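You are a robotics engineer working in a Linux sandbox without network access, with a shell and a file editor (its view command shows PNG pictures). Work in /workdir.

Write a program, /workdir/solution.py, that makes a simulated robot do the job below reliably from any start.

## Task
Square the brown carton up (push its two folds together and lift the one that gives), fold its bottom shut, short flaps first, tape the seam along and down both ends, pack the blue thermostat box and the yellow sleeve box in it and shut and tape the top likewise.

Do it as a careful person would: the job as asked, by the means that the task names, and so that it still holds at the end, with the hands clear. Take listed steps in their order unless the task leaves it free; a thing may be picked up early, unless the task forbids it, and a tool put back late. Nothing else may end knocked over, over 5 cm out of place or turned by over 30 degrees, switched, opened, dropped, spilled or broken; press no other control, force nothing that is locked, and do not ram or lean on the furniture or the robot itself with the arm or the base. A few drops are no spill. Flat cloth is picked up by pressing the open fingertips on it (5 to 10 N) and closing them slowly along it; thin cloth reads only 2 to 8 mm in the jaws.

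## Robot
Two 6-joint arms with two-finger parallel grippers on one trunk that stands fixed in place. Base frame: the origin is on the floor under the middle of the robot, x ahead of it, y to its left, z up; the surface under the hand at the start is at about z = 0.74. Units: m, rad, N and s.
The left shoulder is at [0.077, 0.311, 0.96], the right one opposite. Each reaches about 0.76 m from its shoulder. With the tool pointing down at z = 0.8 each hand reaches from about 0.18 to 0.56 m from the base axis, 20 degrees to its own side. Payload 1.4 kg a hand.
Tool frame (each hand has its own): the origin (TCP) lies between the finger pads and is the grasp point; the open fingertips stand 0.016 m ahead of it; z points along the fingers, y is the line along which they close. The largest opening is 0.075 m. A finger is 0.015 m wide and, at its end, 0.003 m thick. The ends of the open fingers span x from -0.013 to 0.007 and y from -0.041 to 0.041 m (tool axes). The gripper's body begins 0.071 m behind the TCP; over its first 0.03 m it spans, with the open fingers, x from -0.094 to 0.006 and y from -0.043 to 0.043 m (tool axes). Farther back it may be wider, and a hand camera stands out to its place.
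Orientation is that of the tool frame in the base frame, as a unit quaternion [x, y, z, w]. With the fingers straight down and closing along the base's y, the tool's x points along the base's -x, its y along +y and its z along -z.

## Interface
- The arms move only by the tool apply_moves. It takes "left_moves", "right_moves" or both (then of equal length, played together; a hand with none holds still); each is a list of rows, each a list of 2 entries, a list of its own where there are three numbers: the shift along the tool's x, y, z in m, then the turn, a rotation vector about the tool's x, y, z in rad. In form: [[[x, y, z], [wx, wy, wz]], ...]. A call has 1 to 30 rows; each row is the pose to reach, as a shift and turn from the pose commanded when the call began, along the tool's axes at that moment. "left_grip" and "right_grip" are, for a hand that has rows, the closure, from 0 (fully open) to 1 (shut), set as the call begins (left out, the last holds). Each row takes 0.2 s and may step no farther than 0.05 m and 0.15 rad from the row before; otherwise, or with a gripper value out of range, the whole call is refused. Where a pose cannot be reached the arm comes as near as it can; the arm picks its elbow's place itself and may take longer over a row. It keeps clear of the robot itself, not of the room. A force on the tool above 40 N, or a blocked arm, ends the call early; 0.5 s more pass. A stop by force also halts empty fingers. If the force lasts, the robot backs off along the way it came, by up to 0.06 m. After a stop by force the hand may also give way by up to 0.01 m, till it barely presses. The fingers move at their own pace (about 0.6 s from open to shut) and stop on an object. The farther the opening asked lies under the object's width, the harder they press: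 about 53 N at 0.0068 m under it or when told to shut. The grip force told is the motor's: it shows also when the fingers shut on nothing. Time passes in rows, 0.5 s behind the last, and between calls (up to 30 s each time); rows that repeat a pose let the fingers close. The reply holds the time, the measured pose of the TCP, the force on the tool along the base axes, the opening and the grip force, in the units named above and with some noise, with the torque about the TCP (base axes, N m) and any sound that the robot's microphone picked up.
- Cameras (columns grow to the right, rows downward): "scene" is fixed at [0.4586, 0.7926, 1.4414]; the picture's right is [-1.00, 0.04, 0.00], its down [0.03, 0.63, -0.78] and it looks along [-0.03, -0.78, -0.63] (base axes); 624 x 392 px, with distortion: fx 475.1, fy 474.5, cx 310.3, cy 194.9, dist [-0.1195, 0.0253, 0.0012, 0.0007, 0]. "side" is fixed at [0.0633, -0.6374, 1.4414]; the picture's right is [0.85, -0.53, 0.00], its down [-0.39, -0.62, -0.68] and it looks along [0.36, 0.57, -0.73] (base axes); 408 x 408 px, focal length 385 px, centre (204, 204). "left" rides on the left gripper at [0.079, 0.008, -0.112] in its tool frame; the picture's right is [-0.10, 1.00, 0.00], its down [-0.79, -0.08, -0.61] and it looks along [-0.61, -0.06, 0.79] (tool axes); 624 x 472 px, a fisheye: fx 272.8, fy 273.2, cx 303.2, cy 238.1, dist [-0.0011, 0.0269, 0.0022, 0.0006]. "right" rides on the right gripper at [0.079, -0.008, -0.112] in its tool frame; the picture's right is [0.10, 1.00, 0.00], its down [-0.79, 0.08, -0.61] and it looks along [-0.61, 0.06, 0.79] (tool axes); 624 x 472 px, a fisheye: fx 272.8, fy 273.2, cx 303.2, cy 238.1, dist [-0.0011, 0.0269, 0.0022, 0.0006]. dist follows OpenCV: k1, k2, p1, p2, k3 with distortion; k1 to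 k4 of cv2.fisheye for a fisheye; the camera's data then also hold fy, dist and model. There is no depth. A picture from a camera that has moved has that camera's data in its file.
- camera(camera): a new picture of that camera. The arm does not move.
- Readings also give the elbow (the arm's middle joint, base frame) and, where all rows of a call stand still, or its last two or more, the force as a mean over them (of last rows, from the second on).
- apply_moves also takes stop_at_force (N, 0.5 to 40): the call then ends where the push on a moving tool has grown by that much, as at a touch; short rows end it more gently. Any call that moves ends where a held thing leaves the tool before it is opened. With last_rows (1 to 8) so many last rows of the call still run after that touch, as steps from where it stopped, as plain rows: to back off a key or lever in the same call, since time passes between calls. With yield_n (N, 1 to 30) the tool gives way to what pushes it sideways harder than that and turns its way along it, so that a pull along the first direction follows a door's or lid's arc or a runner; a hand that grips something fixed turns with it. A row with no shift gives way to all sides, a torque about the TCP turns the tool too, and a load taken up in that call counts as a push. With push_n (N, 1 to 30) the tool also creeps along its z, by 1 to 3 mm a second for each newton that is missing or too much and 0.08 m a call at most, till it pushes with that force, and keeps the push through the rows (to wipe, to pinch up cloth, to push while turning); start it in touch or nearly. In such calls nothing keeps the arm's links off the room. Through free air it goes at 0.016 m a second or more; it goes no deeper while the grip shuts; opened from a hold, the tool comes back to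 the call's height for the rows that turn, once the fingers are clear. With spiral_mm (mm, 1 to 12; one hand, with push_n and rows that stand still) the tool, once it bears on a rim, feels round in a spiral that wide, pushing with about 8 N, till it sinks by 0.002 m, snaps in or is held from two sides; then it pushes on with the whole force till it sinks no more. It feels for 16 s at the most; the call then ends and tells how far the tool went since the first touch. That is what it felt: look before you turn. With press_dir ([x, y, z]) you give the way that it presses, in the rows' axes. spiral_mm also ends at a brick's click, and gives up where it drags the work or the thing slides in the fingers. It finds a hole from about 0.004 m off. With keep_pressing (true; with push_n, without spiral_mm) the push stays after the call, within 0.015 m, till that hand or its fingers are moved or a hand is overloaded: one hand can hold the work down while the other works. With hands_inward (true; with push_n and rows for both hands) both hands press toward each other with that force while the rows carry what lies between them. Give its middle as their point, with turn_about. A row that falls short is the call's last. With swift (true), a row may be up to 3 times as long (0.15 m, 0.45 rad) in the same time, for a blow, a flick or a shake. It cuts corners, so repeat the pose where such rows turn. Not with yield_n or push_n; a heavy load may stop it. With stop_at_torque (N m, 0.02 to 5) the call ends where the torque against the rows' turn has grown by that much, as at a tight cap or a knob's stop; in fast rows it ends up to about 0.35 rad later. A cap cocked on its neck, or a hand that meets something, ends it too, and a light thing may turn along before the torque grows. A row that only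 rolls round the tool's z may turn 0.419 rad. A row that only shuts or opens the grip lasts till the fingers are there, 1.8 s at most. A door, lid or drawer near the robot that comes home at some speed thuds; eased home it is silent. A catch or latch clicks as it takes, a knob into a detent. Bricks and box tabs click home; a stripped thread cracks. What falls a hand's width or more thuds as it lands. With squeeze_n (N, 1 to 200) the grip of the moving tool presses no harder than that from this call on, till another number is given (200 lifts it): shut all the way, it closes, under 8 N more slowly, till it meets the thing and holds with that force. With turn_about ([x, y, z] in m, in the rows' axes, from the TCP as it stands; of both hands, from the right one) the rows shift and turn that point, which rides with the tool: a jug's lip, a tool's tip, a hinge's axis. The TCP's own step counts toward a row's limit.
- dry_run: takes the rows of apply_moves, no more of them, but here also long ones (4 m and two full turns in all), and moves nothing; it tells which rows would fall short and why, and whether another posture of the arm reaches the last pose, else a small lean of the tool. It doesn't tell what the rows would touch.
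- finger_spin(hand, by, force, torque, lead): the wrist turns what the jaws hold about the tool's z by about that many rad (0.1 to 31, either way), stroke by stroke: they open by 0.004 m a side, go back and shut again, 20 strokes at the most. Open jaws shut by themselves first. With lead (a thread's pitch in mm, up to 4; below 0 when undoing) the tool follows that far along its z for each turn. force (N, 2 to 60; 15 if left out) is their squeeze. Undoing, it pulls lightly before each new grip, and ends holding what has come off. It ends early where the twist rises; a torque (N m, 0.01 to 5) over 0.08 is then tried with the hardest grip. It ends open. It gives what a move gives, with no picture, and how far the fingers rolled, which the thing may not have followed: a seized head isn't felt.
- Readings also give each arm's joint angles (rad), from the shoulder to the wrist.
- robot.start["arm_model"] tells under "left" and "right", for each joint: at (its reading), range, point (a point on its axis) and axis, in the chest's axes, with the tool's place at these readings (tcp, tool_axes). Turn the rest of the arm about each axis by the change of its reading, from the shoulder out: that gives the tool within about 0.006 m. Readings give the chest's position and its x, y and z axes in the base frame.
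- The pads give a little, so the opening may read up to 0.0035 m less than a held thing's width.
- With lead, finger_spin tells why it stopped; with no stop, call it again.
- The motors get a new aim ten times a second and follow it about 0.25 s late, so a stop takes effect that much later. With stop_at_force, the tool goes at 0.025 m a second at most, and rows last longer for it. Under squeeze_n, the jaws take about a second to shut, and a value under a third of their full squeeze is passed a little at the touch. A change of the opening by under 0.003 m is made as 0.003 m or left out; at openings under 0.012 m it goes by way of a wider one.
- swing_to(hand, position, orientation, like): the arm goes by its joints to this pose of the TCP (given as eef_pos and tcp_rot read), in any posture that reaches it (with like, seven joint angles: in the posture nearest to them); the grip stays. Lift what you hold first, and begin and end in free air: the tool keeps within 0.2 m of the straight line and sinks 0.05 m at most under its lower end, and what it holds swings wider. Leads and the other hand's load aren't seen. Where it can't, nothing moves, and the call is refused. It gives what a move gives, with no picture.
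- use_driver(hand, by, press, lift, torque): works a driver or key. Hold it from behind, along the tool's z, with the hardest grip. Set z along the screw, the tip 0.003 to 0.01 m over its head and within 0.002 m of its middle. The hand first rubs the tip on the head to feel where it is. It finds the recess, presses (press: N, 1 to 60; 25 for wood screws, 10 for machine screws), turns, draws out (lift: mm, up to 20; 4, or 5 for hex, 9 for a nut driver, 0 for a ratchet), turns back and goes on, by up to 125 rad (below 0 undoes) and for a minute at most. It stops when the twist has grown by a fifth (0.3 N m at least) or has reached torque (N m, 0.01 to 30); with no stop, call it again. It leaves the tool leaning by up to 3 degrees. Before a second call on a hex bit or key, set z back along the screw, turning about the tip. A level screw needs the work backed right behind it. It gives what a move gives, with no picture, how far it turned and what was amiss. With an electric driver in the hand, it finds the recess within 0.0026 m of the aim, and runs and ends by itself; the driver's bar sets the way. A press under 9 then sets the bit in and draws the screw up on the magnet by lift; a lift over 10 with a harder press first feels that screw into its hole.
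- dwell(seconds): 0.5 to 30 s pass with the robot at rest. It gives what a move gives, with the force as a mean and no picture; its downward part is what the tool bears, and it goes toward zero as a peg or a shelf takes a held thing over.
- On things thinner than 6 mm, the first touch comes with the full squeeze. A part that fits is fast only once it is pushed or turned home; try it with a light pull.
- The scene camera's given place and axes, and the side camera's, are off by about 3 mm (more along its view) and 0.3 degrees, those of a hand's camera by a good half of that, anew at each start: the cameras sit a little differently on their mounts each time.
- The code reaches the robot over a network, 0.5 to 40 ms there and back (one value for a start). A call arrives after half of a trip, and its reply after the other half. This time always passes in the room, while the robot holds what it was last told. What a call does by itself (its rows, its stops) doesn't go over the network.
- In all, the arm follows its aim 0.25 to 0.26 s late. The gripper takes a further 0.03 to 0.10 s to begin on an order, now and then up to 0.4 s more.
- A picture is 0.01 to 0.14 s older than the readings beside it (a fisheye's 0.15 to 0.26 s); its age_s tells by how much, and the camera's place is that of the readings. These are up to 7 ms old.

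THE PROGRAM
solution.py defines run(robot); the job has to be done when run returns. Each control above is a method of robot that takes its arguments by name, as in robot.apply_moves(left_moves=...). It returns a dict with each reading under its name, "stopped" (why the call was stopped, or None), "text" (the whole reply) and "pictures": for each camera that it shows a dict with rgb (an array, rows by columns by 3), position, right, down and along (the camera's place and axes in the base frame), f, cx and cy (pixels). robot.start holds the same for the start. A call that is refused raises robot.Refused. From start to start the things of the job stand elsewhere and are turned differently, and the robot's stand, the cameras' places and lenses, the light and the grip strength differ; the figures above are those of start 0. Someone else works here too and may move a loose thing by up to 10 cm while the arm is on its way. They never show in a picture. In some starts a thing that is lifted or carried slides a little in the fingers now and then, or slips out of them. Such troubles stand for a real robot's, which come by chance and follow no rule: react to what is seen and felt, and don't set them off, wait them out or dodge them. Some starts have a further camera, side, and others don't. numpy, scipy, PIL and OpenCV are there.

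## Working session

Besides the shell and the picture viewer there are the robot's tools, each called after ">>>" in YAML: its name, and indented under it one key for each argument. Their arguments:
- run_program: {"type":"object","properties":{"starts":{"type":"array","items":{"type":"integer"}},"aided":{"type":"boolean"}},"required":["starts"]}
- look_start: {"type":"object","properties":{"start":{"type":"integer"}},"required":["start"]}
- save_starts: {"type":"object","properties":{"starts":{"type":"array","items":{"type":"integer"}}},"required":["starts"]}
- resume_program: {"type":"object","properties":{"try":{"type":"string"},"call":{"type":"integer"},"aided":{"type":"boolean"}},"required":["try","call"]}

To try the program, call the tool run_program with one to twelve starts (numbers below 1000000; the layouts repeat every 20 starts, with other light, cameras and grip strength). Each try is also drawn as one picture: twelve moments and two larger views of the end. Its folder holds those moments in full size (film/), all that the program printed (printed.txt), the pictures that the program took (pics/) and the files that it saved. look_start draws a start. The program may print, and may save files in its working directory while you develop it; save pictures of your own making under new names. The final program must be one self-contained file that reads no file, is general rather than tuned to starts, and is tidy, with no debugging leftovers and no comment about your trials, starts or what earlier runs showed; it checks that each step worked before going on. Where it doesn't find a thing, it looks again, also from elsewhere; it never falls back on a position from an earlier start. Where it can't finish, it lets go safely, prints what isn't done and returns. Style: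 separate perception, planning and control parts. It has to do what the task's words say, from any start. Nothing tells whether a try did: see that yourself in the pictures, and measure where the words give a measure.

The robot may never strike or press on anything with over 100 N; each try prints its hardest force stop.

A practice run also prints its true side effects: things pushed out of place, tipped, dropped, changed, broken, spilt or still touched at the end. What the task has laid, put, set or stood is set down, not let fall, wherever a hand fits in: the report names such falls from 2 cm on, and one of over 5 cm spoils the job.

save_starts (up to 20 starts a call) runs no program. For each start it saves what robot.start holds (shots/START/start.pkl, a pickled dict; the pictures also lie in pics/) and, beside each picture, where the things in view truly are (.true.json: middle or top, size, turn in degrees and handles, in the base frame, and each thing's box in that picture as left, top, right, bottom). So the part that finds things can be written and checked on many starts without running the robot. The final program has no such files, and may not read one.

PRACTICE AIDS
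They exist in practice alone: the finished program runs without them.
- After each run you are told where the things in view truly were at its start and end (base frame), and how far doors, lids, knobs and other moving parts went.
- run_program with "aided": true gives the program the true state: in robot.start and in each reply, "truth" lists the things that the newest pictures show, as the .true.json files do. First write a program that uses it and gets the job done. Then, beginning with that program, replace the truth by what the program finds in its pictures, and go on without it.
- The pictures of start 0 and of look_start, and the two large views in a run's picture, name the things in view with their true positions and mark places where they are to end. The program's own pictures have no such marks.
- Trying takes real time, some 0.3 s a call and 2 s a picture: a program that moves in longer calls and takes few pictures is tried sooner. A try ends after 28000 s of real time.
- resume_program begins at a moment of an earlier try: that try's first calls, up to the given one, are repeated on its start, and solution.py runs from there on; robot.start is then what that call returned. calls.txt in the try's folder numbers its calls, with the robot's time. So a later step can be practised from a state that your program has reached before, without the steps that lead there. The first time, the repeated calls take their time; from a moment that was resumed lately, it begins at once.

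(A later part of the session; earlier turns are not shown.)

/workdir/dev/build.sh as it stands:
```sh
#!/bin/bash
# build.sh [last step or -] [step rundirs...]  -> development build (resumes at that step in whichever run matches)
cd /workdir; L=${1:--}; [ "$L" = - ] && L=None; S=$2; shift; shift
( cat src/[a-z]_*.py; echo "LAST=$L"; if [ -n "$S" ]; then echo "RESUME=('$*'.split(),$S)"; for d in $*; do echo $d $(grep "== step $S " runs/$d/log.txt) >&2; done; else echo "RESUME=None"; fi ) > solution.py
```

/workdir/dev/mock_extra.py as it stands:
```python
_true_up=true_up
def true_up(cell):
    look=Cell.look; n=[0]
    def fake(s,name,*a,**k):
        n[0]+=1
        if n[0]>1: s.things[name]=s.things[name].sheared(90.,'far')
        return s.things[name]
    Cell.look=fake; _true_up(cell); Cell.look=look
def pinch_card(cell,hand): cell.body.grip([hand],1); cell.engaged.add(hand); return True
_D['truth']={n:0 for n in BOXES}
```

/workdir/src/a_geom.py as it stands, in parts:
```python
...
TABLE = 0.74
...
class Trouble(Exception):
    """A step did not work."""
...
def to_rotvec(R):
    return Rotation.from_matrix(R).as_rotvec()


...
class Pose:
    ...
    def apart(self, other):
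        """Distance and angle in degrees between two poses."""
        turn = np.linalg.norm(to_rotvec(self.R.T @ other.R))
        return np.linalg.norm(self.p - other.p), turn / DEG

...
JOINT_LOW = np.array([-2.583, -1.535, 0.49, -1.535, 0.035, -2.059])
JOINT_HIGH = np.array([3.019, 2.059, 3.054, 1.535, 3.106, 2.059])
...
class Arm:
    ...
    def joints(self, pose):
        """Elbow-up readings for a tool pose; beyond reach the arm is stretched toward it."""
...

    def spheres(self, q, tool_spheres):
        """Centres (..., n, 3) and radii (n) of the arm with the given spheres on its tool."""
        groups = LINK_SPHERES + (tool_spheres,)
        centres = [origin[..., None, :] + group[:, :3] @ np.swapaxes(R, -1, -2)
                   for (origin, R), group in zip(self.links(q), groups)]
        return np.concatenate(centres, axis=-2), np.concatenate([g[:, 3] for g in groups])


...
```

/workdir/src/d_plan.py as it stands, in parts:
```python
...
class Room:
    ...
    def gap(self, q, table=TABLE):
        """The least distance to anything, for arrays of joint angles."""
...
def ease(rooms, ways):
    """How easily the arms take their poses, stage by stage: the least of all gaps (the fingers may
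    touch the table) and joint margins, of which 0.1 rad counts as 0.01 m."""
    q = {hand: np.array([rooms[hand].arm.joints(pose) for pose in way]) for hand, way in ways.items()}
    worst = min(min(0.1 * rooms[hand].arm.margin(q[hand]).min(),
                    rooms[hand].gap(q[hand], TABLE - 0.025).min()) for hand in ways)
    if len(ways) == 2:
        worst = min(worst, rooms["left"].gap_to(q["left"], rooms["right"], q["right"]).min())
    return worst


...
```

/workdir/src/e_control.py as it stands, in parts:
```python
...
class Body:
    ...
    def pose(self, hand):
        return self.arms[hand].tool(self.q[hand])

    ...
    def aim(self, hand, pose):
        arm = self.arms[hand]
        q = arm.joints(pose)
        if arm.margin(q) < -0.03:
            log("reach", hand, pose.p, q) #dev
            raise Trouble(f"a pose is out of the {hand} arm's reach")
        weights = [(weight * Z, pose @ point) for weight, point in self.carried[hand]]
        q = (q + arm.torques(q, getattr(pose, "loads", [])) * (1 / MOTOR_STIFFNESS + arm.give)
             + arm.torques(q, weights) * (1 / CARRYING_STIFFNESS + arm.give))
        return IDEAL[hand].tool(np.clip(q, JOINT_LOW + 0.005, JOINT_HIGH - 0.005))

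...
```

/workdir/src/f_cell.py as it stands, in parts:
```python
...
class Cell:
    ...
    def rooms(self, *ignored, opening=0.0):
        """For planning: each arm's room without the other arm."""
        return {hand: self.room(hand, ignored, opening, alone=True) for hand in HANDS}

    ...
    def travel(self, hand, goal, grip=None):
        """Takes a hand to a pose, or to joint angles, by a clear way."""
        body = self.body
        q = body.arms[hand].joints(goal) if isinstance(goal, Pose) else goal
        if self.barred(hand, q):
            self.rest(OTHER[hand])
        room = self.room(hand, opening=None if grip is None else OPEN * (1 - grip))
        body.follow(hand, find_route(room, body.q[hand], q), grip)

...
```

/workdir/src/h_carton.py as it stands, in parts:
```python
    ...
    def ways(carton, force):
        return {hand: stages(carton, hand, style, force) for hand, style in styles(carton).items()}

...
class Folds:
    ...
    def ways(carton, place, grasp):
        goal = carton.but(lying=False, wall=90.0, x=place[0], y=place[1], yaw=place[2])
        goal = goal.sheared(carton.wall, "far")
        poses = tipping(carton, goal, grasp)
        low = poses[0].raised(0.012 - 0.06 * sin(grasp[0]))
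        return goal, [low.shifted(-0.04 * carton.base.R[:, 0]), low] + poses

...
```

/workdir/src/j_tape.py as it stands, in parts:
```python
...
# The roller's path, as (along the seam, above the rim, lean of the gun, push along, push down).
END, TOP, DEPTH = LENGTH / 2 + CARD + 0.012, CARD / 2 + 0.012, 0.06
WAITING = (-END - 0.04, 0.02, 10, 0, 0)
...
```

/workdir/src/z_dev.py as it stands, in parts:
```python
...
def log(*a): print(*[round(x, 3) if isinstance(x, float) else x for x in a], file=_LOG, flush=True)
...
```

```bash
cd /workdir && cat src/c_see.py
```

```text
# ---------------------------------------------------------------------------------------------
# Perception
# ---------------------------------------------------------------------------------------------

def ramp(value, low, high):
    return np.clip((value - low) / (high - low), 0, 1)


def smooth(image, sigma):
    return cv2.GaussianBlur(image, (0, 0), sigma)


def lookup(image, uv):
    """An image's values at pixel positions (..., 2), interpolated; 0 outside of it."""
    flat = np.asarray(uv, np.float32).reshape(-1, 2)
    count = len(flat)
    flat = np.pad(flat, ((0, -count % 256 + 256), (0, 0))).reshape(-1, 256, 2)
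    values = cv2.remap(image, flat, None, cv2.INTER_LINEAR)
    return values.ravel()[:count].reshape(np.shape(uv)[:-1])


def cast(origin, rays, blocks):
    """How far each ray runs to the first block; infinity where it meets none."""
    reach = np.full(rays.shape[:-1], np.inf)
    for block in blocks:
        local = rays @ block.pose.R + 1e-12
        middle = ((block.pose.p - origin) @ block.pose.R) / local
        half = block.half / np.abs(local)
        enter, leave = (middle - half).max(axis=-1), (middle + half).min(axis=-1)
        reach = np.where((enter < leave) & (enter > 0), np.minimum(reach, enter), reach)
    return reach


FINGER_HULL = np.array([
    (x, y, z) for x, thickness, z in ((0.007, 0.003, 0.016), (-0.01, 0.003, 0.016),
                                      (0.007, 0.02, -0.03), (0.007, 0.032, -0.06),
                                      (0.007, 0.032, -0.075), (-0.094, 0.032, -0.055))
    for y in (0, thickness)])
HOUSING_HULL = np.array([(x, y, z) for x in (0.012, -0.094) for y in (-0.05, 0.05)
                         for z in (-0.066, -0.11, -0.2)])


class Picture:
    """A picture with its lens, the camera's pose and how well that is known (m, degrees).

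    'spheres' (centres, radii) and 'screens' (blocks) are what may stand in the way of the view.
    """

    def __init__(self, name, data, camera, doubt, spheres):
        self.name, self.camera, self.doubt = name, camera, doubt
        self.spheres, self.screens = spheres, []
        self.data = data #dev
        self.fisheye = data.get("model") == "fisheye"
        self.focal = np.array([data["f"], data.get("fy") or data["f"]], float)
        self.middle = np.array([data["cx"], data["cy"]], float)
        self.dist = np.zeros(5) if data.get("dist") is None else np.array(data["dist"], float)
        self.rgb = smooth(np.asarray(data["rgb"], np.float32), 0.6)
        rows, columns = np.indices(self.rgb.shape[:2])
        self.usable = np.ones(rows.shape, np.float32)
        if self.fisheye:
            self.usable[np.hypot(columns - self.middle[0], rows - self.middle[1]) > 305] = 0
        self.maps = {}
        self._balance()

    def _balance(self):
        """Colour as warmth (red over blue) and greenness, both nought for the picture's greys."""
        r, g, b = np.log(np.moveaxis(self.rgb, -1, 0) + 4)
        warm, green = r - b, g - (r + b) / 2
        self.light = self.rgb.max(axis=-1)
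        grey = (np.abs(warm) < 0.25) & (np.abs(green) < 0.06) & (np.abs(self.light - 140) < 100)
        if grey.sum() > 2000:
            warm, green = warm - np.median(warm[grey]), green - np.median(green[grey])
        self.warm, self.green = warm, green

    def hide(self, points, border=5):
        """Marks the outline round these points as not to be used."""
        outline = cv2.convexHull(self.project(points).round().astype(np.int32))
        cv2.fillConvexPoly(self.usable, outline, 0)
        cv2.polylines(self.usable, [outline], True, 0, 2 * border)

    def hide_gripper(self, tool, opening):
        self.hide(tool @ HOUSING_HULL)
        for side in (1, -1):
            self.hide(tool @ ((FINGER_HULL + Y * opening / 2) * [1, side, 1]))

    def project(self, points, camera=None):
        camera = camera or self.camera
        x, y, z = np.moveaxis((points - camera.p) @ camera.R, -1, 0)
        k = self.dist
        if self.fisheye:
            radius = np.hypot(x, y) + 1e-12
            angle = np.minimum(np.arctan2(radius, z), 1.6)
            scale = angle * np.polyval([*k[3::-1], 1], angle ** 2) / radius
            return self.middle + self.focal * np.stack([x * scale, y * scale], axis=-1)
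        x, y = x / np.maximum(z, 1e-3), y / np.maximum(z, 1e-3)
        return self.middle + self.focal * self._distort(np.stack([x, y], axis=-1))

    def _distort(self, xy):
        k, (x, y) = self.dist, np.moveaxis(xy, -1, 0)
        r2 = np.minimum(x * x + y * y, 1.2)
        gain = 1 + r2 * (k[0] + r2 * (k[1] + r2 * k[4]))
        return np.stack([x * gain + 2 * k[2] * x * y + k[3] * (r2 + 2 * x * x),
                         y * gain + k[2] * (r2 + 2 * y * y) + 2 * k[3] * x * y], axis=-1)

    def rays(self, uv, camera=None):
        seen = (np.asarray(uv, float) - self.middle) / self.focal
        if self.fisheye:
            angle = radius = np.linalg.norm(seen, axis=-1, keepdims=True) + 1e-12
            for _ in range(6):
                angle = radius / np.polyval([*self.dist[3::-1], 1], angle ** 2)
            local = np.concatenate([seen / radius * np.sin(angle), np.cos(angle)], axis=-1)
        else:
            xy = seen
            for _ in range(8):
                xy = xy + seen - self._distort(xy)
            local = unit(np.concatenate([xy, np.ones_like(xy[..., :1])], axis=-1))
        return local @ (camera or self.camera).R.T

    def clear_view(self, points, camera=None):
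        """Whether these points are in the picture with nothing before them."""
        camera = camera or self.camera
        distance = np.linalg.norm(points - camera.p, axis=-1)
        rays = unit(points - camera.p)
        clear = lookup(self.usable, self.project(points, camera)) > 0.99
        clear &= cast(camera.p, rays, [SHELF, MAST] + self.screens) > distance
        centres, radii = self.spheres[0] - camera.p, self.spheres[1] + 0.008
        along = rays @ centres.T
        hit = ((centres ** 2).sum(axis=-1) - along ** 2 < radii ** 2) & (along > 0)
        return clear & ~(hit & (along < distance[..., None] + radii)).any(axis=-1)

    def on_level(self, uv, height):
        """Where the rays through these pixels meet a level plane, 2 m away at the most."""
        rays = self.rays(uv)
        drop = np.maximum(self.camera.p[2] - height, 0.05)
        return self.camera.p + rays * np.minimum(drop / np.maximum(-rays[..., 2], 1e-3), 2)[..., None]

    def evidence(self, colour):
        """For each pixel 1 if it has the colour, -1 if not, 0 if it shows something known."""
        rows, columns = np.indices(self.usable.shape)[:, 2::4, 2::4]
        clear = self.clear_view(self.on_level(np.stack([columns, rows], axis=-1), TABLE))
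        return (2 * self.map(colour) - 1) * cv2.resize(np.float32(clear), self.usable.shape[::-1])

    def map(self, colour):
        """For each pixel, how much it looks like this colour, from 0 to 1."""
        if colour not in self.maps:
            self.maps[colour] = COLOURS[colour](self).astype(np.float32)
        return self.maps[colour]


def card_colour(p):
    return ramp(p.warm, 0.17, 0.37) * ramp(np.abs(p.green - 0.045), 0.2, 0.12)


def red_colour(p):
    return ramp(-p.green, 0.1, 0.26) * ramp(p.warm, 0.15, 0.3)


def tape_colour(p):
    return ramp(p.warm, 0.66, 0.86) * ramp(p.green, 0.0, 0.07)


def filled(colour):
    """A colour map with the white labels inside its patches filled in."""
    mask = cv2.dilate((colour > 0.5).astype(np.uint8), np.ones((3, 3)))
    hulls = np.zeros_like(mask)
    for contour in cv2.findContours(mask, cv2.RETR_EXTERNAL, cv2.CHAIN_APPROX_SIMPLE)[0]:
        cv2.fillConvexPoly(hulls, cv2.convexHull(contour), 1)
    return np.maximum(colour, cv2.erode(hulls, np.ones((3, 3))))


def blue_colour(p):
    return filled(ramp(-p.warm, 0.18, 0.45) * ramp(np.abs(p.green), 0.25, 0.15) * (p.light > 30))


def yellow_colour(p):
    return filled(ramp(p.warm, 0.18, 0.45) * ramp(p.green / np.maximum(p.warm, 0.3), 0.2, 0.27))


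COLOURS = {"card": card_colour, "red": red_colour, "tape": tape_colour, "blue": blue_colour,
           "yellow": yellow_colour}
EDGE_SPACING = 7.0


def outline(picture, camera, blocks):
    """Samples of the blocks' common outline: block numbers, points in the blocks' own frames,
    and the directions, square to the line of sight, that lead out of the outline."""
    numbers, spots, outward = [], [], []
    for number, block in enumerate(blocks):
        eye = block.pose.inv() @ camera.p
        for axis in range(3):
            i, j = (axis + 1) % 3, (axis + 2) % 3
            for a, b in ((1, 1), (1, -1), (-1, 1), (-1, -1)):
                if (a * eye[i] > block.half[i]) == (b * eye[j] > block.half[j]):
                    continue
                middle, along = np.zeros(3), np.eye(3)[axis]
                middle[[i, j]] = a * block.half[i], b * block.half[j]
                ends = unit([middle - eye + along * block.half[axis] * s for s in (1, -1)])
                count = int(np.linalg.norm(ends[0] - ends[1]) * picture.focal[0] / EDGE_SPACING)
                normal = unit(np.cross(along, middle - eye))
                normal = block.pose.R @ normal * np.sign(normal @ middle)
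                for share in (np.arange(count) + 0.5) / max(count, 1):
                    numbers.append(number)
                    spots.append(middle + along * block.half[axis] * (2 * share - 1))
                    outward.append(normal)
    numbers, spots = np.array(numbers, int), np.reshape(spots, (-1, 3))
    outward = np.reshape(outward, (-1, 3))
    points = place_spots(blocks, numbers, spots)
    keep = picture.clear_view(points, camera)
    for pixels in (0.2, 3.0):
        beside = unit(points - camera.p) + outward * pixels / picture.focal[0]
        keep &= np.isinf(cast(camera.p, beside, blocks))
    return numbers[keep], spots[keep], outward[keep]


def place_spots(blocks, numbers, spots):
    origins = np.array([block.pose.p for block in blocks])[numbers]
    rotations = np.array([block.pose.R for block in blocks])[numbers]
    return origins + np.einsum("nij,nj->ni", rotations, spots)


def find_edges(picture, camera, colour, points, outward, reach):
    """Looks along the outward directions for where the colour ends. Returns the normals, in the
    camera's frame, of the planes of sight through the edges, and which of them were found."""
    depth = 4
    steps = np.arange(-reach - depth, reach + depth + 1) / picture.focal[0]
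    sight = unit(points - camera.p)
    uv = picture.project(camera.p + sight[:, None] + outward[:, None] * steps[:, None], camera)
    profile, usable = lookup(picture.map(colour), uv), lookup(picture.usable, uv) > 0.99
    windows = np.lib.stride_tricks.sliding_window_view(profile, 2 * depth + 1, axis=1)
    whole = np.lib.stride_tricks.sliding_window_view(usable, 2 * depth + 1, axis=1).all(axis=-1)
    drop = (windows[..., :depth].mean(axis=-1) - windows[..., depth + 1:].mean(axis=-1)) * whole
    offsets = np.arange(-reach, reach + 1)
    best = np.argmax(drop - 0.25 * np.abs(offsets) / reach, axis=1)
    rows = np.arange(len(best))
    window = windows[rows, best]
    inner, outer = window[:, :2].mean(axis=1), window[:, -2:].mean(axis=1)
    share = np.clip((window - outer[:, None]) / np.maximum(inner - outer, 0.2)[:, None], 0, 1)
    angle = (offsets[best] + share.sum(axis=1) - depth - 0.5) / picture.focal[0]
    return unit(outward - sight * angle[:, None]) @ camera.R, drop[rows, best] > 0.5


class Fit:
    """Fits a thing's outline to pictures. 'doubts' names the measures that may change, and by how
    much; each camera may shift within its own doubt.

    Afterward: thing, cameras, errors (of the measures), for each picture the edge samples that are
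    'seen' and that 'match' an edge of the thing's colour, and the 'quality', their ratio over all.
    """

    EDGE_NOISE = 2.5
    further_doubts = ()

    def __init__(self, thing, doubts, pictures, reaches=(16, 10, 6, 4)):
        self.guess, self.names, self.pictures = thing, list(doubts), pictures
        self.scale = np.concatenate([list(doubts.values()), self.further_doubts]
                                    + [np.repeat(p.doubt, 3) for p in pictures])
        state = np.zeros(len(self.scale))
        for reach in reaches:
            edges = self._measure(state, reach)
            state = self._solve(state, edges, reach)
        self.thing, self.cameras = self._thing(state), self._cameras(state)
        errors = np.sqrt(np.diag(np.linalg.inv(self.information))) * self.scale
        self.errors = dict(zip(self.names, errors))
        misses = self._misses(self.thing.blocks(), self.cameras, edges)
        self.match = np.array([(np.abs(miss) < 2.5).sum() for miss in misses])
        self.quality = self.match.sum() / max(self.seen.sum(), 1)

    def _thing(self, state):
        return self.guess.but(**{name: getattr(self.guess, name) + change
                                 for name, change in zip(self.names, state * self.scale)})

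    def _mounted_cameras(self, further):
        return [picture.camera for picture in self.pictures]

    def _cameras(self, state):
        further, shifts = np.split((state * self.scale)[len(self.names):],
                                   [len(self.further_doubts)])
        return [nudged(camera, shift)
                for camera, shift in zip(self._mounted_cameras(further), shifts.reshape(-1, 6))]

    def _measure(self, state, reach):
        blocks, edges, seen = self._thing(state).blocks(), [], []
        for picture, camera in zip(self.pictures, self._cameras(state)):
            numbers, spots, outward = outline(picture, camera, blocks)
            points = place_spots(blocks, numbers, spots)
            planes, found = find_edges(picture, camera, self.guess.colour, points, outward, reach)
            edges.append((numbers[found], spots[found], planes[found]))
            seen.append(len(found))
        self.seen = np.array(seen)
        return edges

    def _misses(self, blocks, cameras, edges):
        """For each picture, how many pixels each sample lies off its edge."""
        return [(unit(place_spots(blocks, numbers, spots) - camera.p) @ camera.R * planes).sum(axis=1)
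                * picture.focal[0]
                for picture, camera, (numbers, spots, planes) in zip(self.pictures, cameras, edges)]

    def _solve(self, state, edges, reach):
        blocks, cameras = self._thing(state).blocks(), self._cameras(state)
        misses, slopes = np.concatenate(self._misses(blocks, cameras, edges)), []
        for k, varied in enumerate(state + np.eye(len(state)) * 0.01):
            scene = (self._thing(varied).blocks(), cameras) if k < len(self.names) else (
                blocks, self._cameras(varied))
            slopes.append((np.concatenate(self._misses(*scene, edges)) - misses) / 0.01)
        slopes, change = np.array(slopes), np.zeros(len(state))
        for width in np.geomspace(2 * reach, max(reach / 3, 1.5), 8):
            weights = 1 / (1 + ((misses + change @ slopes) / width) ** 2) ** 2
            weighted = slopes * weights / self.EDGE_NOISE ** 2
            self.information = weighted @ slopes.T + np.eye(len(state))
            change = -np.linalg.solve(self.information, weighted @ misses + state)
        return state + change


class Calibration(Fit):
    """A fit that also finds one arm's errors, from its camera's pictures in several postures.
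    Afterward 'arm' is the arm as it truly stands."""

    further_doubts = ARM_DOUBTS

    def __init__(self, hand, thing, doubts, pictures):
        self.hand = hand
        super().__init__(thing, doubts, pictures, (44, 30, 18, 10, 6, 4))

    def _mounted_cameras(self, further):
        self.arm = Arm(self.hand, further)
        return [self.arm.camera(p.joints, p.mount) if p.name == self.hand else p.camera
                for p in self.pictures]


def search(thing, pictures, distance=np.inf, turn=180.0):
    """Finds where on the table, within a distance and a turn of its present place, the thing best
    covers pixels of its colour. Returns it and the share of its probes that agree, per picture."""
    points, signs = thing.probes()
    maps = [picture.evidence(thing.colour) for picture in pictures]
    rng = np.random.default_rng(0)

    def offsets(yaws):
        return points @ np.swapaxes(rz(yaws), -1, -2) + Z * TABLE

    def allowed(places):
        x, y, yaw = places.T
        return places[(np.hypot(x - thing.x, y - thing.y) <= distance) & (np.abs(x - 0.52) < 0.36)
                      & (np.abs(y + 0.2) < 0.62) & (np.abs(wrap(yaw - thing.yaw)) <= turn)]

    def agreement(places):
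        world = offsets(places[:, 2]) + (places * [1, 1, 0])[:, None]
        return np.array([(lookup(evidence, picture.project(world)) * signs).mean(axis=1)
                         for picture, evidence in zip(pictures, maps)])

    places = [np.array([[thing.x, thing.y, thing.yaw]])]
    for picture, evidence in zip(pictures, maps):
        pixels = np.argwhere(evidence > 0.3)[:, ::-1]
        if len(pixels):
            yaws = thing.yaw + rng.uniform(-turn, turn, 8000)
            probes = offsets(yaws)[np.arange(len(yaws)), rng.choice(np.flatnonzero(signs > 0), 8000)]
            spots = picture.on_level(rng.choice(pixels, len(yaws)), probes[:, 2]) - probes
            places.append(allowed(np.column_stack([spots[:, :2], yaws]))[:700])
    places = np.vstack(places)
    for spread in (1, 0.6, 0.3, 0.15):
        best = places[np.argsort(-agreement(places).sum(axis=0))[:int(60 * spread)]]
        scatter = rng.normal(size=(500, 3)) * spread * [0.015, 0.015, 8]
        places = np.vstack([best, allowed(rng.choice(best, 500) + scatter)])
    scores = agreement(places)
    best = np.argmax(scores.sum(axis=0))
    return thing.but(**dict(zip(("x", "y", "yaw"), places[best]))), scores[:, best]
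```

```bash
cd /workdir && cat dev/mock3.py && cat dev/lg && cat dev/sp
```

```text
"""offline check of planning: perfect arms, perfect sight.  mock3.py STARTS"""
import sys,pickle,numpy as np,os,json,time
from scipy.spatial.transform import Rotation as Rot
L=json.load(open('/workdir/dev/layouts.json')); src=open('/workdir/solution.py').read()
def one(a):
    d=f'/tmp/mock/{a}'; os.system(f'rm -rf {d}'); os.makedirs(d); os.chdir(d)
    ns={}; exec(compile(src,'/workdir/solution.py','exec'),ns); ns['RESUME']=None; Pose=ns['Pose']; lay=L[str(a)]; cellbox=[]; low={}
    class M:
        class Refused(Exception): pass
        def __init__(s):
            s.start=pickle.load(open(f'/workdir/shots/{a}/start.pkl','rb')); s.cur={k:v for k,v in s.start.items() if k!='pictures'}; s.cur.update(text='heard: rip snap',stopped=None)
        def apply_moves(s,**k):
            Q={}
            for h in('left','right'):
                Q[h]=np.delete(s.cur[h+'_joint angles'],2)[None]
                if h+'_moves' in k:
                    P=Pose(s.cur[h+'_eef_pos'],Rot.from_quat(s.cur[h+'_tcp_rot']).as_matrix()); W=[P@Pose(d,Rot.from_rotvec(w).as_matrix()) for d,w in k[h+'_moves']]
                    for u,v in zip([P]+W,W):
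                        dd,aa=u.apart(v); assert dd<.05 and aa<8.59,('row',dd,aa)
                    Q[h]=np.array([ns['IDEAL'][h].joints(x) for x in W]); q=Q[h][-1]; P=W[-1]; m=ns['joint_margin'](Q[h]).min(); low['margin']=min(low.get('margin',(9,)),(round(m,2),ns['_D']['k']))
                    s.cur[h+'_eef_pos']=list(P.p); s.cur[h+'_tcp_rot']=Rot.from_matrix(P.R).as_quat().tolist(); s.cur[h+'_joint angles']=[q[0],q[1],0,*q[2:]]
                    if h+'_grip' in k:
                        w=.075*(1-k[h+'_grip'])
                        if w<.01 and cellbox:
                            c=cellbox[0]
                            if c.held[h]: w=s.cur[h+'_gripper_width']
                            elif s.cur[h+'_gripper_width']>.02:
                                for n,t in c.things.items():
                                    if min(b.distance(c.body.arms[h].tool(q).p) for b in t.solids())<.004: w=max(w,.054 if 'box' in n else .022 if 'gun' in n else .003)
                        s.cur[h+'_gripper_width']=w
                    s.cur['clock']+=.2*len(W)*(h=='left' or 'left_moves' not in k)
            if cellbox:
                c=cellbox[0]; S={}
                for h in Q:
                    r=c.room(h,[n for n in c.things if n!='leaflet'],alone=True); r.blocks=c.things['leaflet'].solids() if 'leaflet' in c.things else []
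                    low['fixed']=min(low.get('fixed',(9,)),(round(r.gap(Q[h],0).min(),3),ns['_D']['k'],h)); S[h]=r.arm.spheres(Q[h],r.tool_spheres)
                (A,ra),(B,rb)=S.values(); low['arms']=min(low.get('arms',(9,)),(round((np.linalg.norm(A[:,:,None]-B[:,None],axis=-1)-ra[:,None]-rb).min(),3),ns['_D']['k']))
            s.cur['clock']+=.5; return dict(s.cur)
        def camera(s,camera): return dict(pictures={camera:{}})
        def dwell(s,seconds): return dict(s.cur)
    def put(cell,n,t): x,y,yaw=lay[n]; cell.things[n]=t.but(x=x,y=y,yaw=yaw)
    def survey(cell): cellbox.append(cell); put(cell,'carton',ns['FLAT']); put(cell,'leaflet',ns['Leaflet']())
    def calibrate(cell):
        if os.environ.get('ERR'):
          rng=np.random.default_rng([int(os.environ['ERR']),int(a)])
          for h in ('right','left'): cell.body.arms[h]=ns['Arm'](h,ns['ARM_DOUBTS']*np.clip(rng.normal(size=15),-2,2)); ns['log']('cal',h,cell.body.arms[h].offsets*57.3)
        if os.environ.get('CAL'):
          for h in ('right','left'):
            cell.rest(ns['OTHER'][h]); P,_=ns['viewpoints'](cell.room(h),cell.eyes.mounts[h],cell.things['carton'].pose.p,far=.45 if h=='left' else .36,steepness=32); ns['log']('views',len(P))
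            for q in ns['spread_out'](P,cell.body.q[h],5): cell.travel(h,q)
    def find_things(cell):
        put(cell,'tape gun',ns['Gun']()); cell.unknown=[]
        for n,c in ns['BOXES'].items(): put(cell,n,ns['Box'](name=n,colour=c))
    ns['STEPS'][:3]=[survey,calibrate,find_things]; C=ns['Cell']
    C.look=lambda s,name,*a,**k: s.things[name]; C.measure=lambda s,t,*a,**k: t[0]; C.seek=C.measure; ns['Eyes'].take=lambda s,*n:[]
    ns['feel_and_look']=lambda cell,h,*a,**k: cell.held[h]
    if os.path.exists('/workdir/dev/mock_extra.py'): exec(open('/workdir/dev/mock_extra.py').read(),ns)
    t=time.time(); ns['run'](M()); print('start',a,ns['_D']['k'],'calls',round(ns['_D']['clock']),'s robot',round(time.time()-t),'s cpu',low,flush=True)
if __name__=='__main__':
    import multiprocessing as mp
    A=sys.argv[1:] if sys.argv[1]!='all' else range(20)
    with mp.Pool(2,maxtasksperchild=1) as p: p.map(one,A,1)
#!/bin/bash
# lg RUNDIR [from step] [regex]
sed -n "/== step ${2:-0} /,\$p" /workdir/runs/$1/log.txt | grep -E "${3:-.}" | cut -c1-${W:-190}
#!/bin/bash
rm -f /workdir/v/a.png; ( echo "exec(open('/workdir/dev/sol.py').read())"; cat ) > /tmp/s2.py; OMP_NUM_THREADS=1 python3 /tmp/s2.py "$@"
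```

```bash
cd /workdir && sed -i 's/CARD \/ 2 + 0.012, 0.06$/CARD \/ 2 + 0.012, 0.05/' src/j_tape.py && grep -n "^END, TOP" src/j_tape.py && dev/build.sh - && time OMP_NUM_THREADS=1 ERR=2 python3 dev/mock3.py all 2>&1 | cut -c1-170; cat dev/mock_extra.py
```

```text
79:END, TOP, DEPTH = LENGTH / 2 + CARD + 0.012, CARD / 2 + 0.012, 0.05
failed in turn_over Trouble('the arms have no room to roll the carton over')
start 0 104 calls 301 s robot 8 s cpu {'margin': (0.0, 66), 'fixed': (0.025, 100, 'right'), 'arms': (0.007, 97)}
failed in clear_the_table Trouble("a pose is out of the left arm's reach")
start 2 3 calls 10 s robot 0 s cpu {'margin': (0.15, 1), 'fixed': (0.073, 2, 'left'), 'arms': (0.323, 1)}
start 1 201 calls 612 s robot 19 s cpu {'margin': (0.03, 151), 'fixed': (0.017, 151, 'left'), 'arms': (0.005, 183)}
failed in pack Trouble("a pose is out of the left arm's reach")
start 3 133 calls 398 s robot 13 s cpu {'margin': (0.0, 73), 'fixed': (0.024, 110, 'left'), 'arms': (0.007, 98)}
failed in stand_bottom_up Trouble("a pose is out of the right arm's reach")
start 4 41 calls 100 s robot 3 s cpu {'margin': (0.07, 35), 'fixed': (0.008, 33, 'right'), 'arms': (0.055, 17)}
start 6 200 calls 606 s robot 17 s cpu {'margin': (0.08, 134), 'fixed': (0.019, 146, 'left'), 'arms': (0.003, 182)}
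start 5 183 calls 581 s robot 20 s cpu {'margin': (0.07, 65), 'fixed': (0.002, 138, 'left'), 'arms': (0.002, 174)}
failed in tape_seam Trouble("a pose is out of the right arm's reach")
start 7 78 calls 210 s robot 5 s cpu {'margin': (0.18, 65), 'fixed': (0.023, 28, 'left'), 'arms': (0.038, 59)}
start 8 208 calls 635 s robot 17 s cpu {'margin': (0.07, 159), 'fixed': (0.007, 155, 'left'), 'arms': (0.003, 190)}
start 9 200 calls 615 s robot 18 s cpu {'margin': (0.07, 151), 'fixed': (0.018, 147, 'left'), 'arms': (0.003, 182)}
start 10 181 calls 561 s robot 17 s cpu {'margin': (0.07, 141), 'fixed': (0.015, 137, 'left'), 'arms': (0.003, 172)}
start 11 201 calls 618 s robot 18 s cpu {'margin': (0.07, 66), 'fixed': (0.014, 147, 'left'), 'arms': (0.003, 183)}
start 13 183 calls 575 s robot 17 s cpu {'margin': (0.07, 65), 'fixed': (0.016, 139, 'left'), 'arms': (0.002, 174)}
start 12 201 calls 620 s robot 25 s cpu {'margin': (0.02, 156), 'fixed': (0.006, 173, 'right'), 'arms': (0.003, 99)}
failed in tape_seam Trouble("a pose is out of the right arm's reach")
start 14 69 calls 193 s robot 5 s cpu {'margin': (0.03, 12), 'fixed': (0.029, 33, 'right'), 'arms': (0.039, 50)}
start 15 200 calls 614 s robot 18 s cpu {'margin': (0.05, 137), 'fixed': (0.021, 163, 'left'), 'arms': (0.005, 182)}
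start 16 201 calls 625 s robot 17 s cpu {'margin': (0.12, 152), 'fixed': (0.012, 148, 'left'), 'arms': (0.004, 183)}
start 18 183 calls 578 s robot 18 s cpu {'margin': (0.14, 142), 'fixed': (0.009, 138, 'left'), 'arms': (0.005, 174)}
start 17 208 calls 640 s robot 20 s cpu {'margin': (0.08, 159), 'fixed': (0.004, 154, 'left'), 'arms': (0.002, 190)}
start 19 199 calls 606 s robot 18 s cpu {'margin': (0.04, 66), 'fixed': (0.014, 146, 'left'), 'arms': (0.002, 181)}
_true_up=true_up
def true_up(cell):
    look=Cell.look; n=[0]
    def fake(s,name,*a,**k):
        n[0]+=1
        if n[0]>1: s.things[name]=s.things[name].sheared(90.,'far')
        return s.things[name]
    Cell.look=fake; _true_up(cell); Cell.look=look
def pinch_card(cell,hand): cell.body.grip([hand],1); cell.engaged.add(hand); return True
_D['truth']={n:0 for n in BOXES}
real	2m35.667s
user	4m8.386s
sys	0m40.071s
```

```bash
cd /workdir && for s in 0 2 3 4 7 14; do echo "--- $s"; grep -E "^cal" /tmp/mock/$s/log.txt | cut -c1-100; grep -E "^reach|^!!|^choose|^==" /tmp/mock/$s/log.txt | tail -4 | cut -c1-150; done
```

```text
--- 0
cal right [ 0.095 -0.366 -0.248 -8.001  2.88   4.577]
cal left [-0.05   0.382 -0.364  0.507 -1.428  3.366]
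choose turn the tape gun (0.4800000000000001, -0.5499999999999999, 35) 0.03
== step 10 turn_over at call 104 t=301 real=8
choose roll the carton over (10, 4) 0.015
!! Trouble('the arms have no room to roll the carton over') 
--- 2
cal right [ 0.228  0.592  0.016  6.143 -1.517  6.215]
cal left [ 1.    -0.19  -0.936 -6.014 -1.364 -3.07 ]
choose move the blue thermostat box (180, 15, -0.025, 0) 0.015
choose move the yellow sleeve box (180, -45, -0.025, 15) 0.01
reach left [0.584 0.042 0.84 ] [ 0.29   1.296  0.451  1.116  0.849 -1.343]
!! Trouble("a pose is out of the left arm's reach") 
--- 3
cal right [ 0.62  -0.037 -0.09  -2.121  0.946 -2.664]
cal left [ 0.424 -0.211 -0.088 -6.397  0.943 -2.168]
choose take the yellow sleeve box (180, 0, 0, 0) 0.015
choose take the blue thermostat box (0, 0, 0, 0) 0.012
reach left [0.506 0.151 0.894] [0.304 1.144 0.389 1.563 1.561 0.083]
!! Trouble("a pose is out of the left arm's reach") 
--- 4
cal right [ 0.1    0.18  -0.482 -2.951 -0.807 -8.001]
cal left [-0.948 -1.366  0.278 -3.197  0.117  1.399]
choose square the carton (-80, 35) 0.007
choose square the carton (-80, 35) 0.007
reach right [ 0.411 -0.093  1.036] [ 0.621  0.726  0.598  1.786  1.628 -0.915]
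!! Trouble("a pose is out of the right arm's reach") 
--- 7
cal right [ 1.     0.079  0.121  3.43  -0.616 -4.503]
cal left [-0.769  0.786 -0.609  3.495 -1.54  -5.341]
== step 9 tape_seam at call 78 t=210 real=5
choose turn the tape gun (0.4800000000000001, -0.61, 35) 0.032
reach right [ 0.418 -0.687  0.858] [-0.918  1.181  0.435  1.396  1.164 -1.171]
!! Trouble("a pose is out of the right arm's reach") 
--- 14
cal right [ 0.026 -1.253  0.723 -3.347  3.2   -2.958]
cal left [-0.223 -0.905 -0.414  8.001  0.823  1.062]
== step 9 tape_seam at call 69 t=193 real=5
choose turn the tape gun (0.42000000000000004, -0.61, 35) 0.024
reach right [ 0.385 -0.693  0.86 ] [-0.937  1.206  0.418  1.432  1.122 -0.992]
!! Trouble("a pose is out of the right arm's reach") 
```

```bash
cd /workdir && python3 - <<'E'
import re
def sub(f,a,b,n=1):
    s=open(f).read(); assert a in s,(f,a); open(f,'w').write(s.replace(a,b) if n==0 else s.replace(a,b,n))
sub('src/a_geom.py','from scipy.spatial.transform import Rotation','from scipy.optimize import least_squares\nfrom scipy.spatial.transform import Rotation')
sub('src/a_geom.py','''    def spheres(self, q, tool_spheres):
        """Centres (..., n, 3)''','''    def reach(self, pose):
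        """Readings for a pose. At the end of a joint's range the tool leans to get to its place."""
        q = self.joints(pose)
        if self.margin(q) > 0.02:
            return q
        low = JOINT_LOW + 0.02 + np.maximum(-self.offsets, 0)
        high = JOINT_HIGH - 0.02 - np.maximum(self.offsets, 0)

        def miss(q):
            tool = self.tool(q)
            return np.concatenate([tool.p - pose.p, 0.03 * to_rotvec(pose.R.T @ tool.R)])

        q = least_squares(miss, np.clip(q, low + 0.001, high - 0.001), bounds=(low, high)).x
        distance, angle = self.tool(q).apart(pose)
        if angle > 3: log("lean", self.hand, pose.p, distance, angle) #dev
        if distance > 0.015 or angle > 25:
            raise Trouble(f"a pose is out of the {self.hand} arm's reach")
        return q

    def spheres(self, q, tool_spheres):
        """Centres (..., n, 3)''')
sub('src/e_control.py','''        q = arm.joints(pose)
        if arm.margin(q) < -0.03:
            log("reach", hand, pose.p, q) #dev
            raise Trouble(f"a pose is out of the {hand} arm's reach")
''','''        q = arm.reach(pose)
''')
sub('src/f_cell.py','q = body.arms[hand].joints(goal) if isinstance','q = body.arms[hand].reach(goal) if isinstance')
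sub('src/d_plan.py','''    """How easily the arms take their poses, stage by stage: the least of all gaps (the fingers may
    touch the table) and joint margins, of which 0.1 rad counts as 0.01 m."""
    q = {hand: np.array([rooms[hand].arm.joints(pose) for pose in way]) for hand, way in ways.items()}
    worst = min(min(0.1 * rooms[hand].arm.margin(q[hand]).min(),
                    rooms[hand].gap(q[hand], TABLE - 0.025).min()) for hand in ways)
''','''    """How easily the arms take their poses, stage by stage: the least of all gaps (the fingers may
    touch the table) and of the joints' margins, counted as gaps."""
    q = {hand: np.array([rooms[hand].arm.joints(pose) for pose in way]) for hand, way in ways.items()}
    margin = min(rooms[hand].arm.margin(q[hand]).min() for hand in ways)
    worst = min(np.interp(margin, (-1, -0.12, 0.05, 1), (-0.03, 0, 0.005, 0.1)),
                *[rooms[hand].gap(q[hand], TABLE - 0.025).min() for hand in ways])
''')
E
dev/build.sh - && time OMP_NUM_THREADS=1 ERR=2 python3 dev/mock3.py 0 2 3 4 7 14 2>&1 | cut -c1-170; for s in 0 2 3 4 7 14; do echo "--- $s";  grep -E "^lean" /tmp/mock/$s/log.txt | sort -k7 -n | awk '{print $2,$NF}' | sort -k2 -n | tail -3 | tr '\n' ';'; done
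```

```text
start 0 200 calls 601 s robot 17 s cpu {'margin': (0.02, 43), 'fixed': (0.022, 147, 'left'), 'arms': (0.002, 182)}
start 2 185 calls 601 s robot 21 s cpu {'margin': (0.03, 4), 'fixed': (0.014, 137, 'left'), 'arms': (0.006, 176)}
failed in fold_flaps Trouble('the arms have no room to tape the carton')
start 4 159 calls 466 s robot 16 s cpu {'margin': (0.02, 42), 'fixed': (0.007, 153, 'right'), 'arms': (0.008, 96)}
start 3 201 calls 612 s robot 20 s cpu {'margin': (0.02, 71), 'fixed': (0.02, 147, 'left'), 'arms': (0.003, 183)}
start 14 202 calls 619 s robot 17 s cpu {'margin': (0.01, 73), 'fixed': (0.021, 161, 'left'), 'arms': (0.005, 184)}
start 7 209 calls 636 s robot 18 s cpu {'margin': (0.01, 82), 'fixed': (0.013, 156, 'left'), 'arms': (0.004, 191)}
--- 0
--- 2
--- 3
--- 4
right 6.91;--- 7
right 10.396;right 11.444;right 11.444;--- 14
right 8.446;right 8.492;right 8.492;
real	0m54.937s
user	1m33.902s
sys	0m13.364s
```

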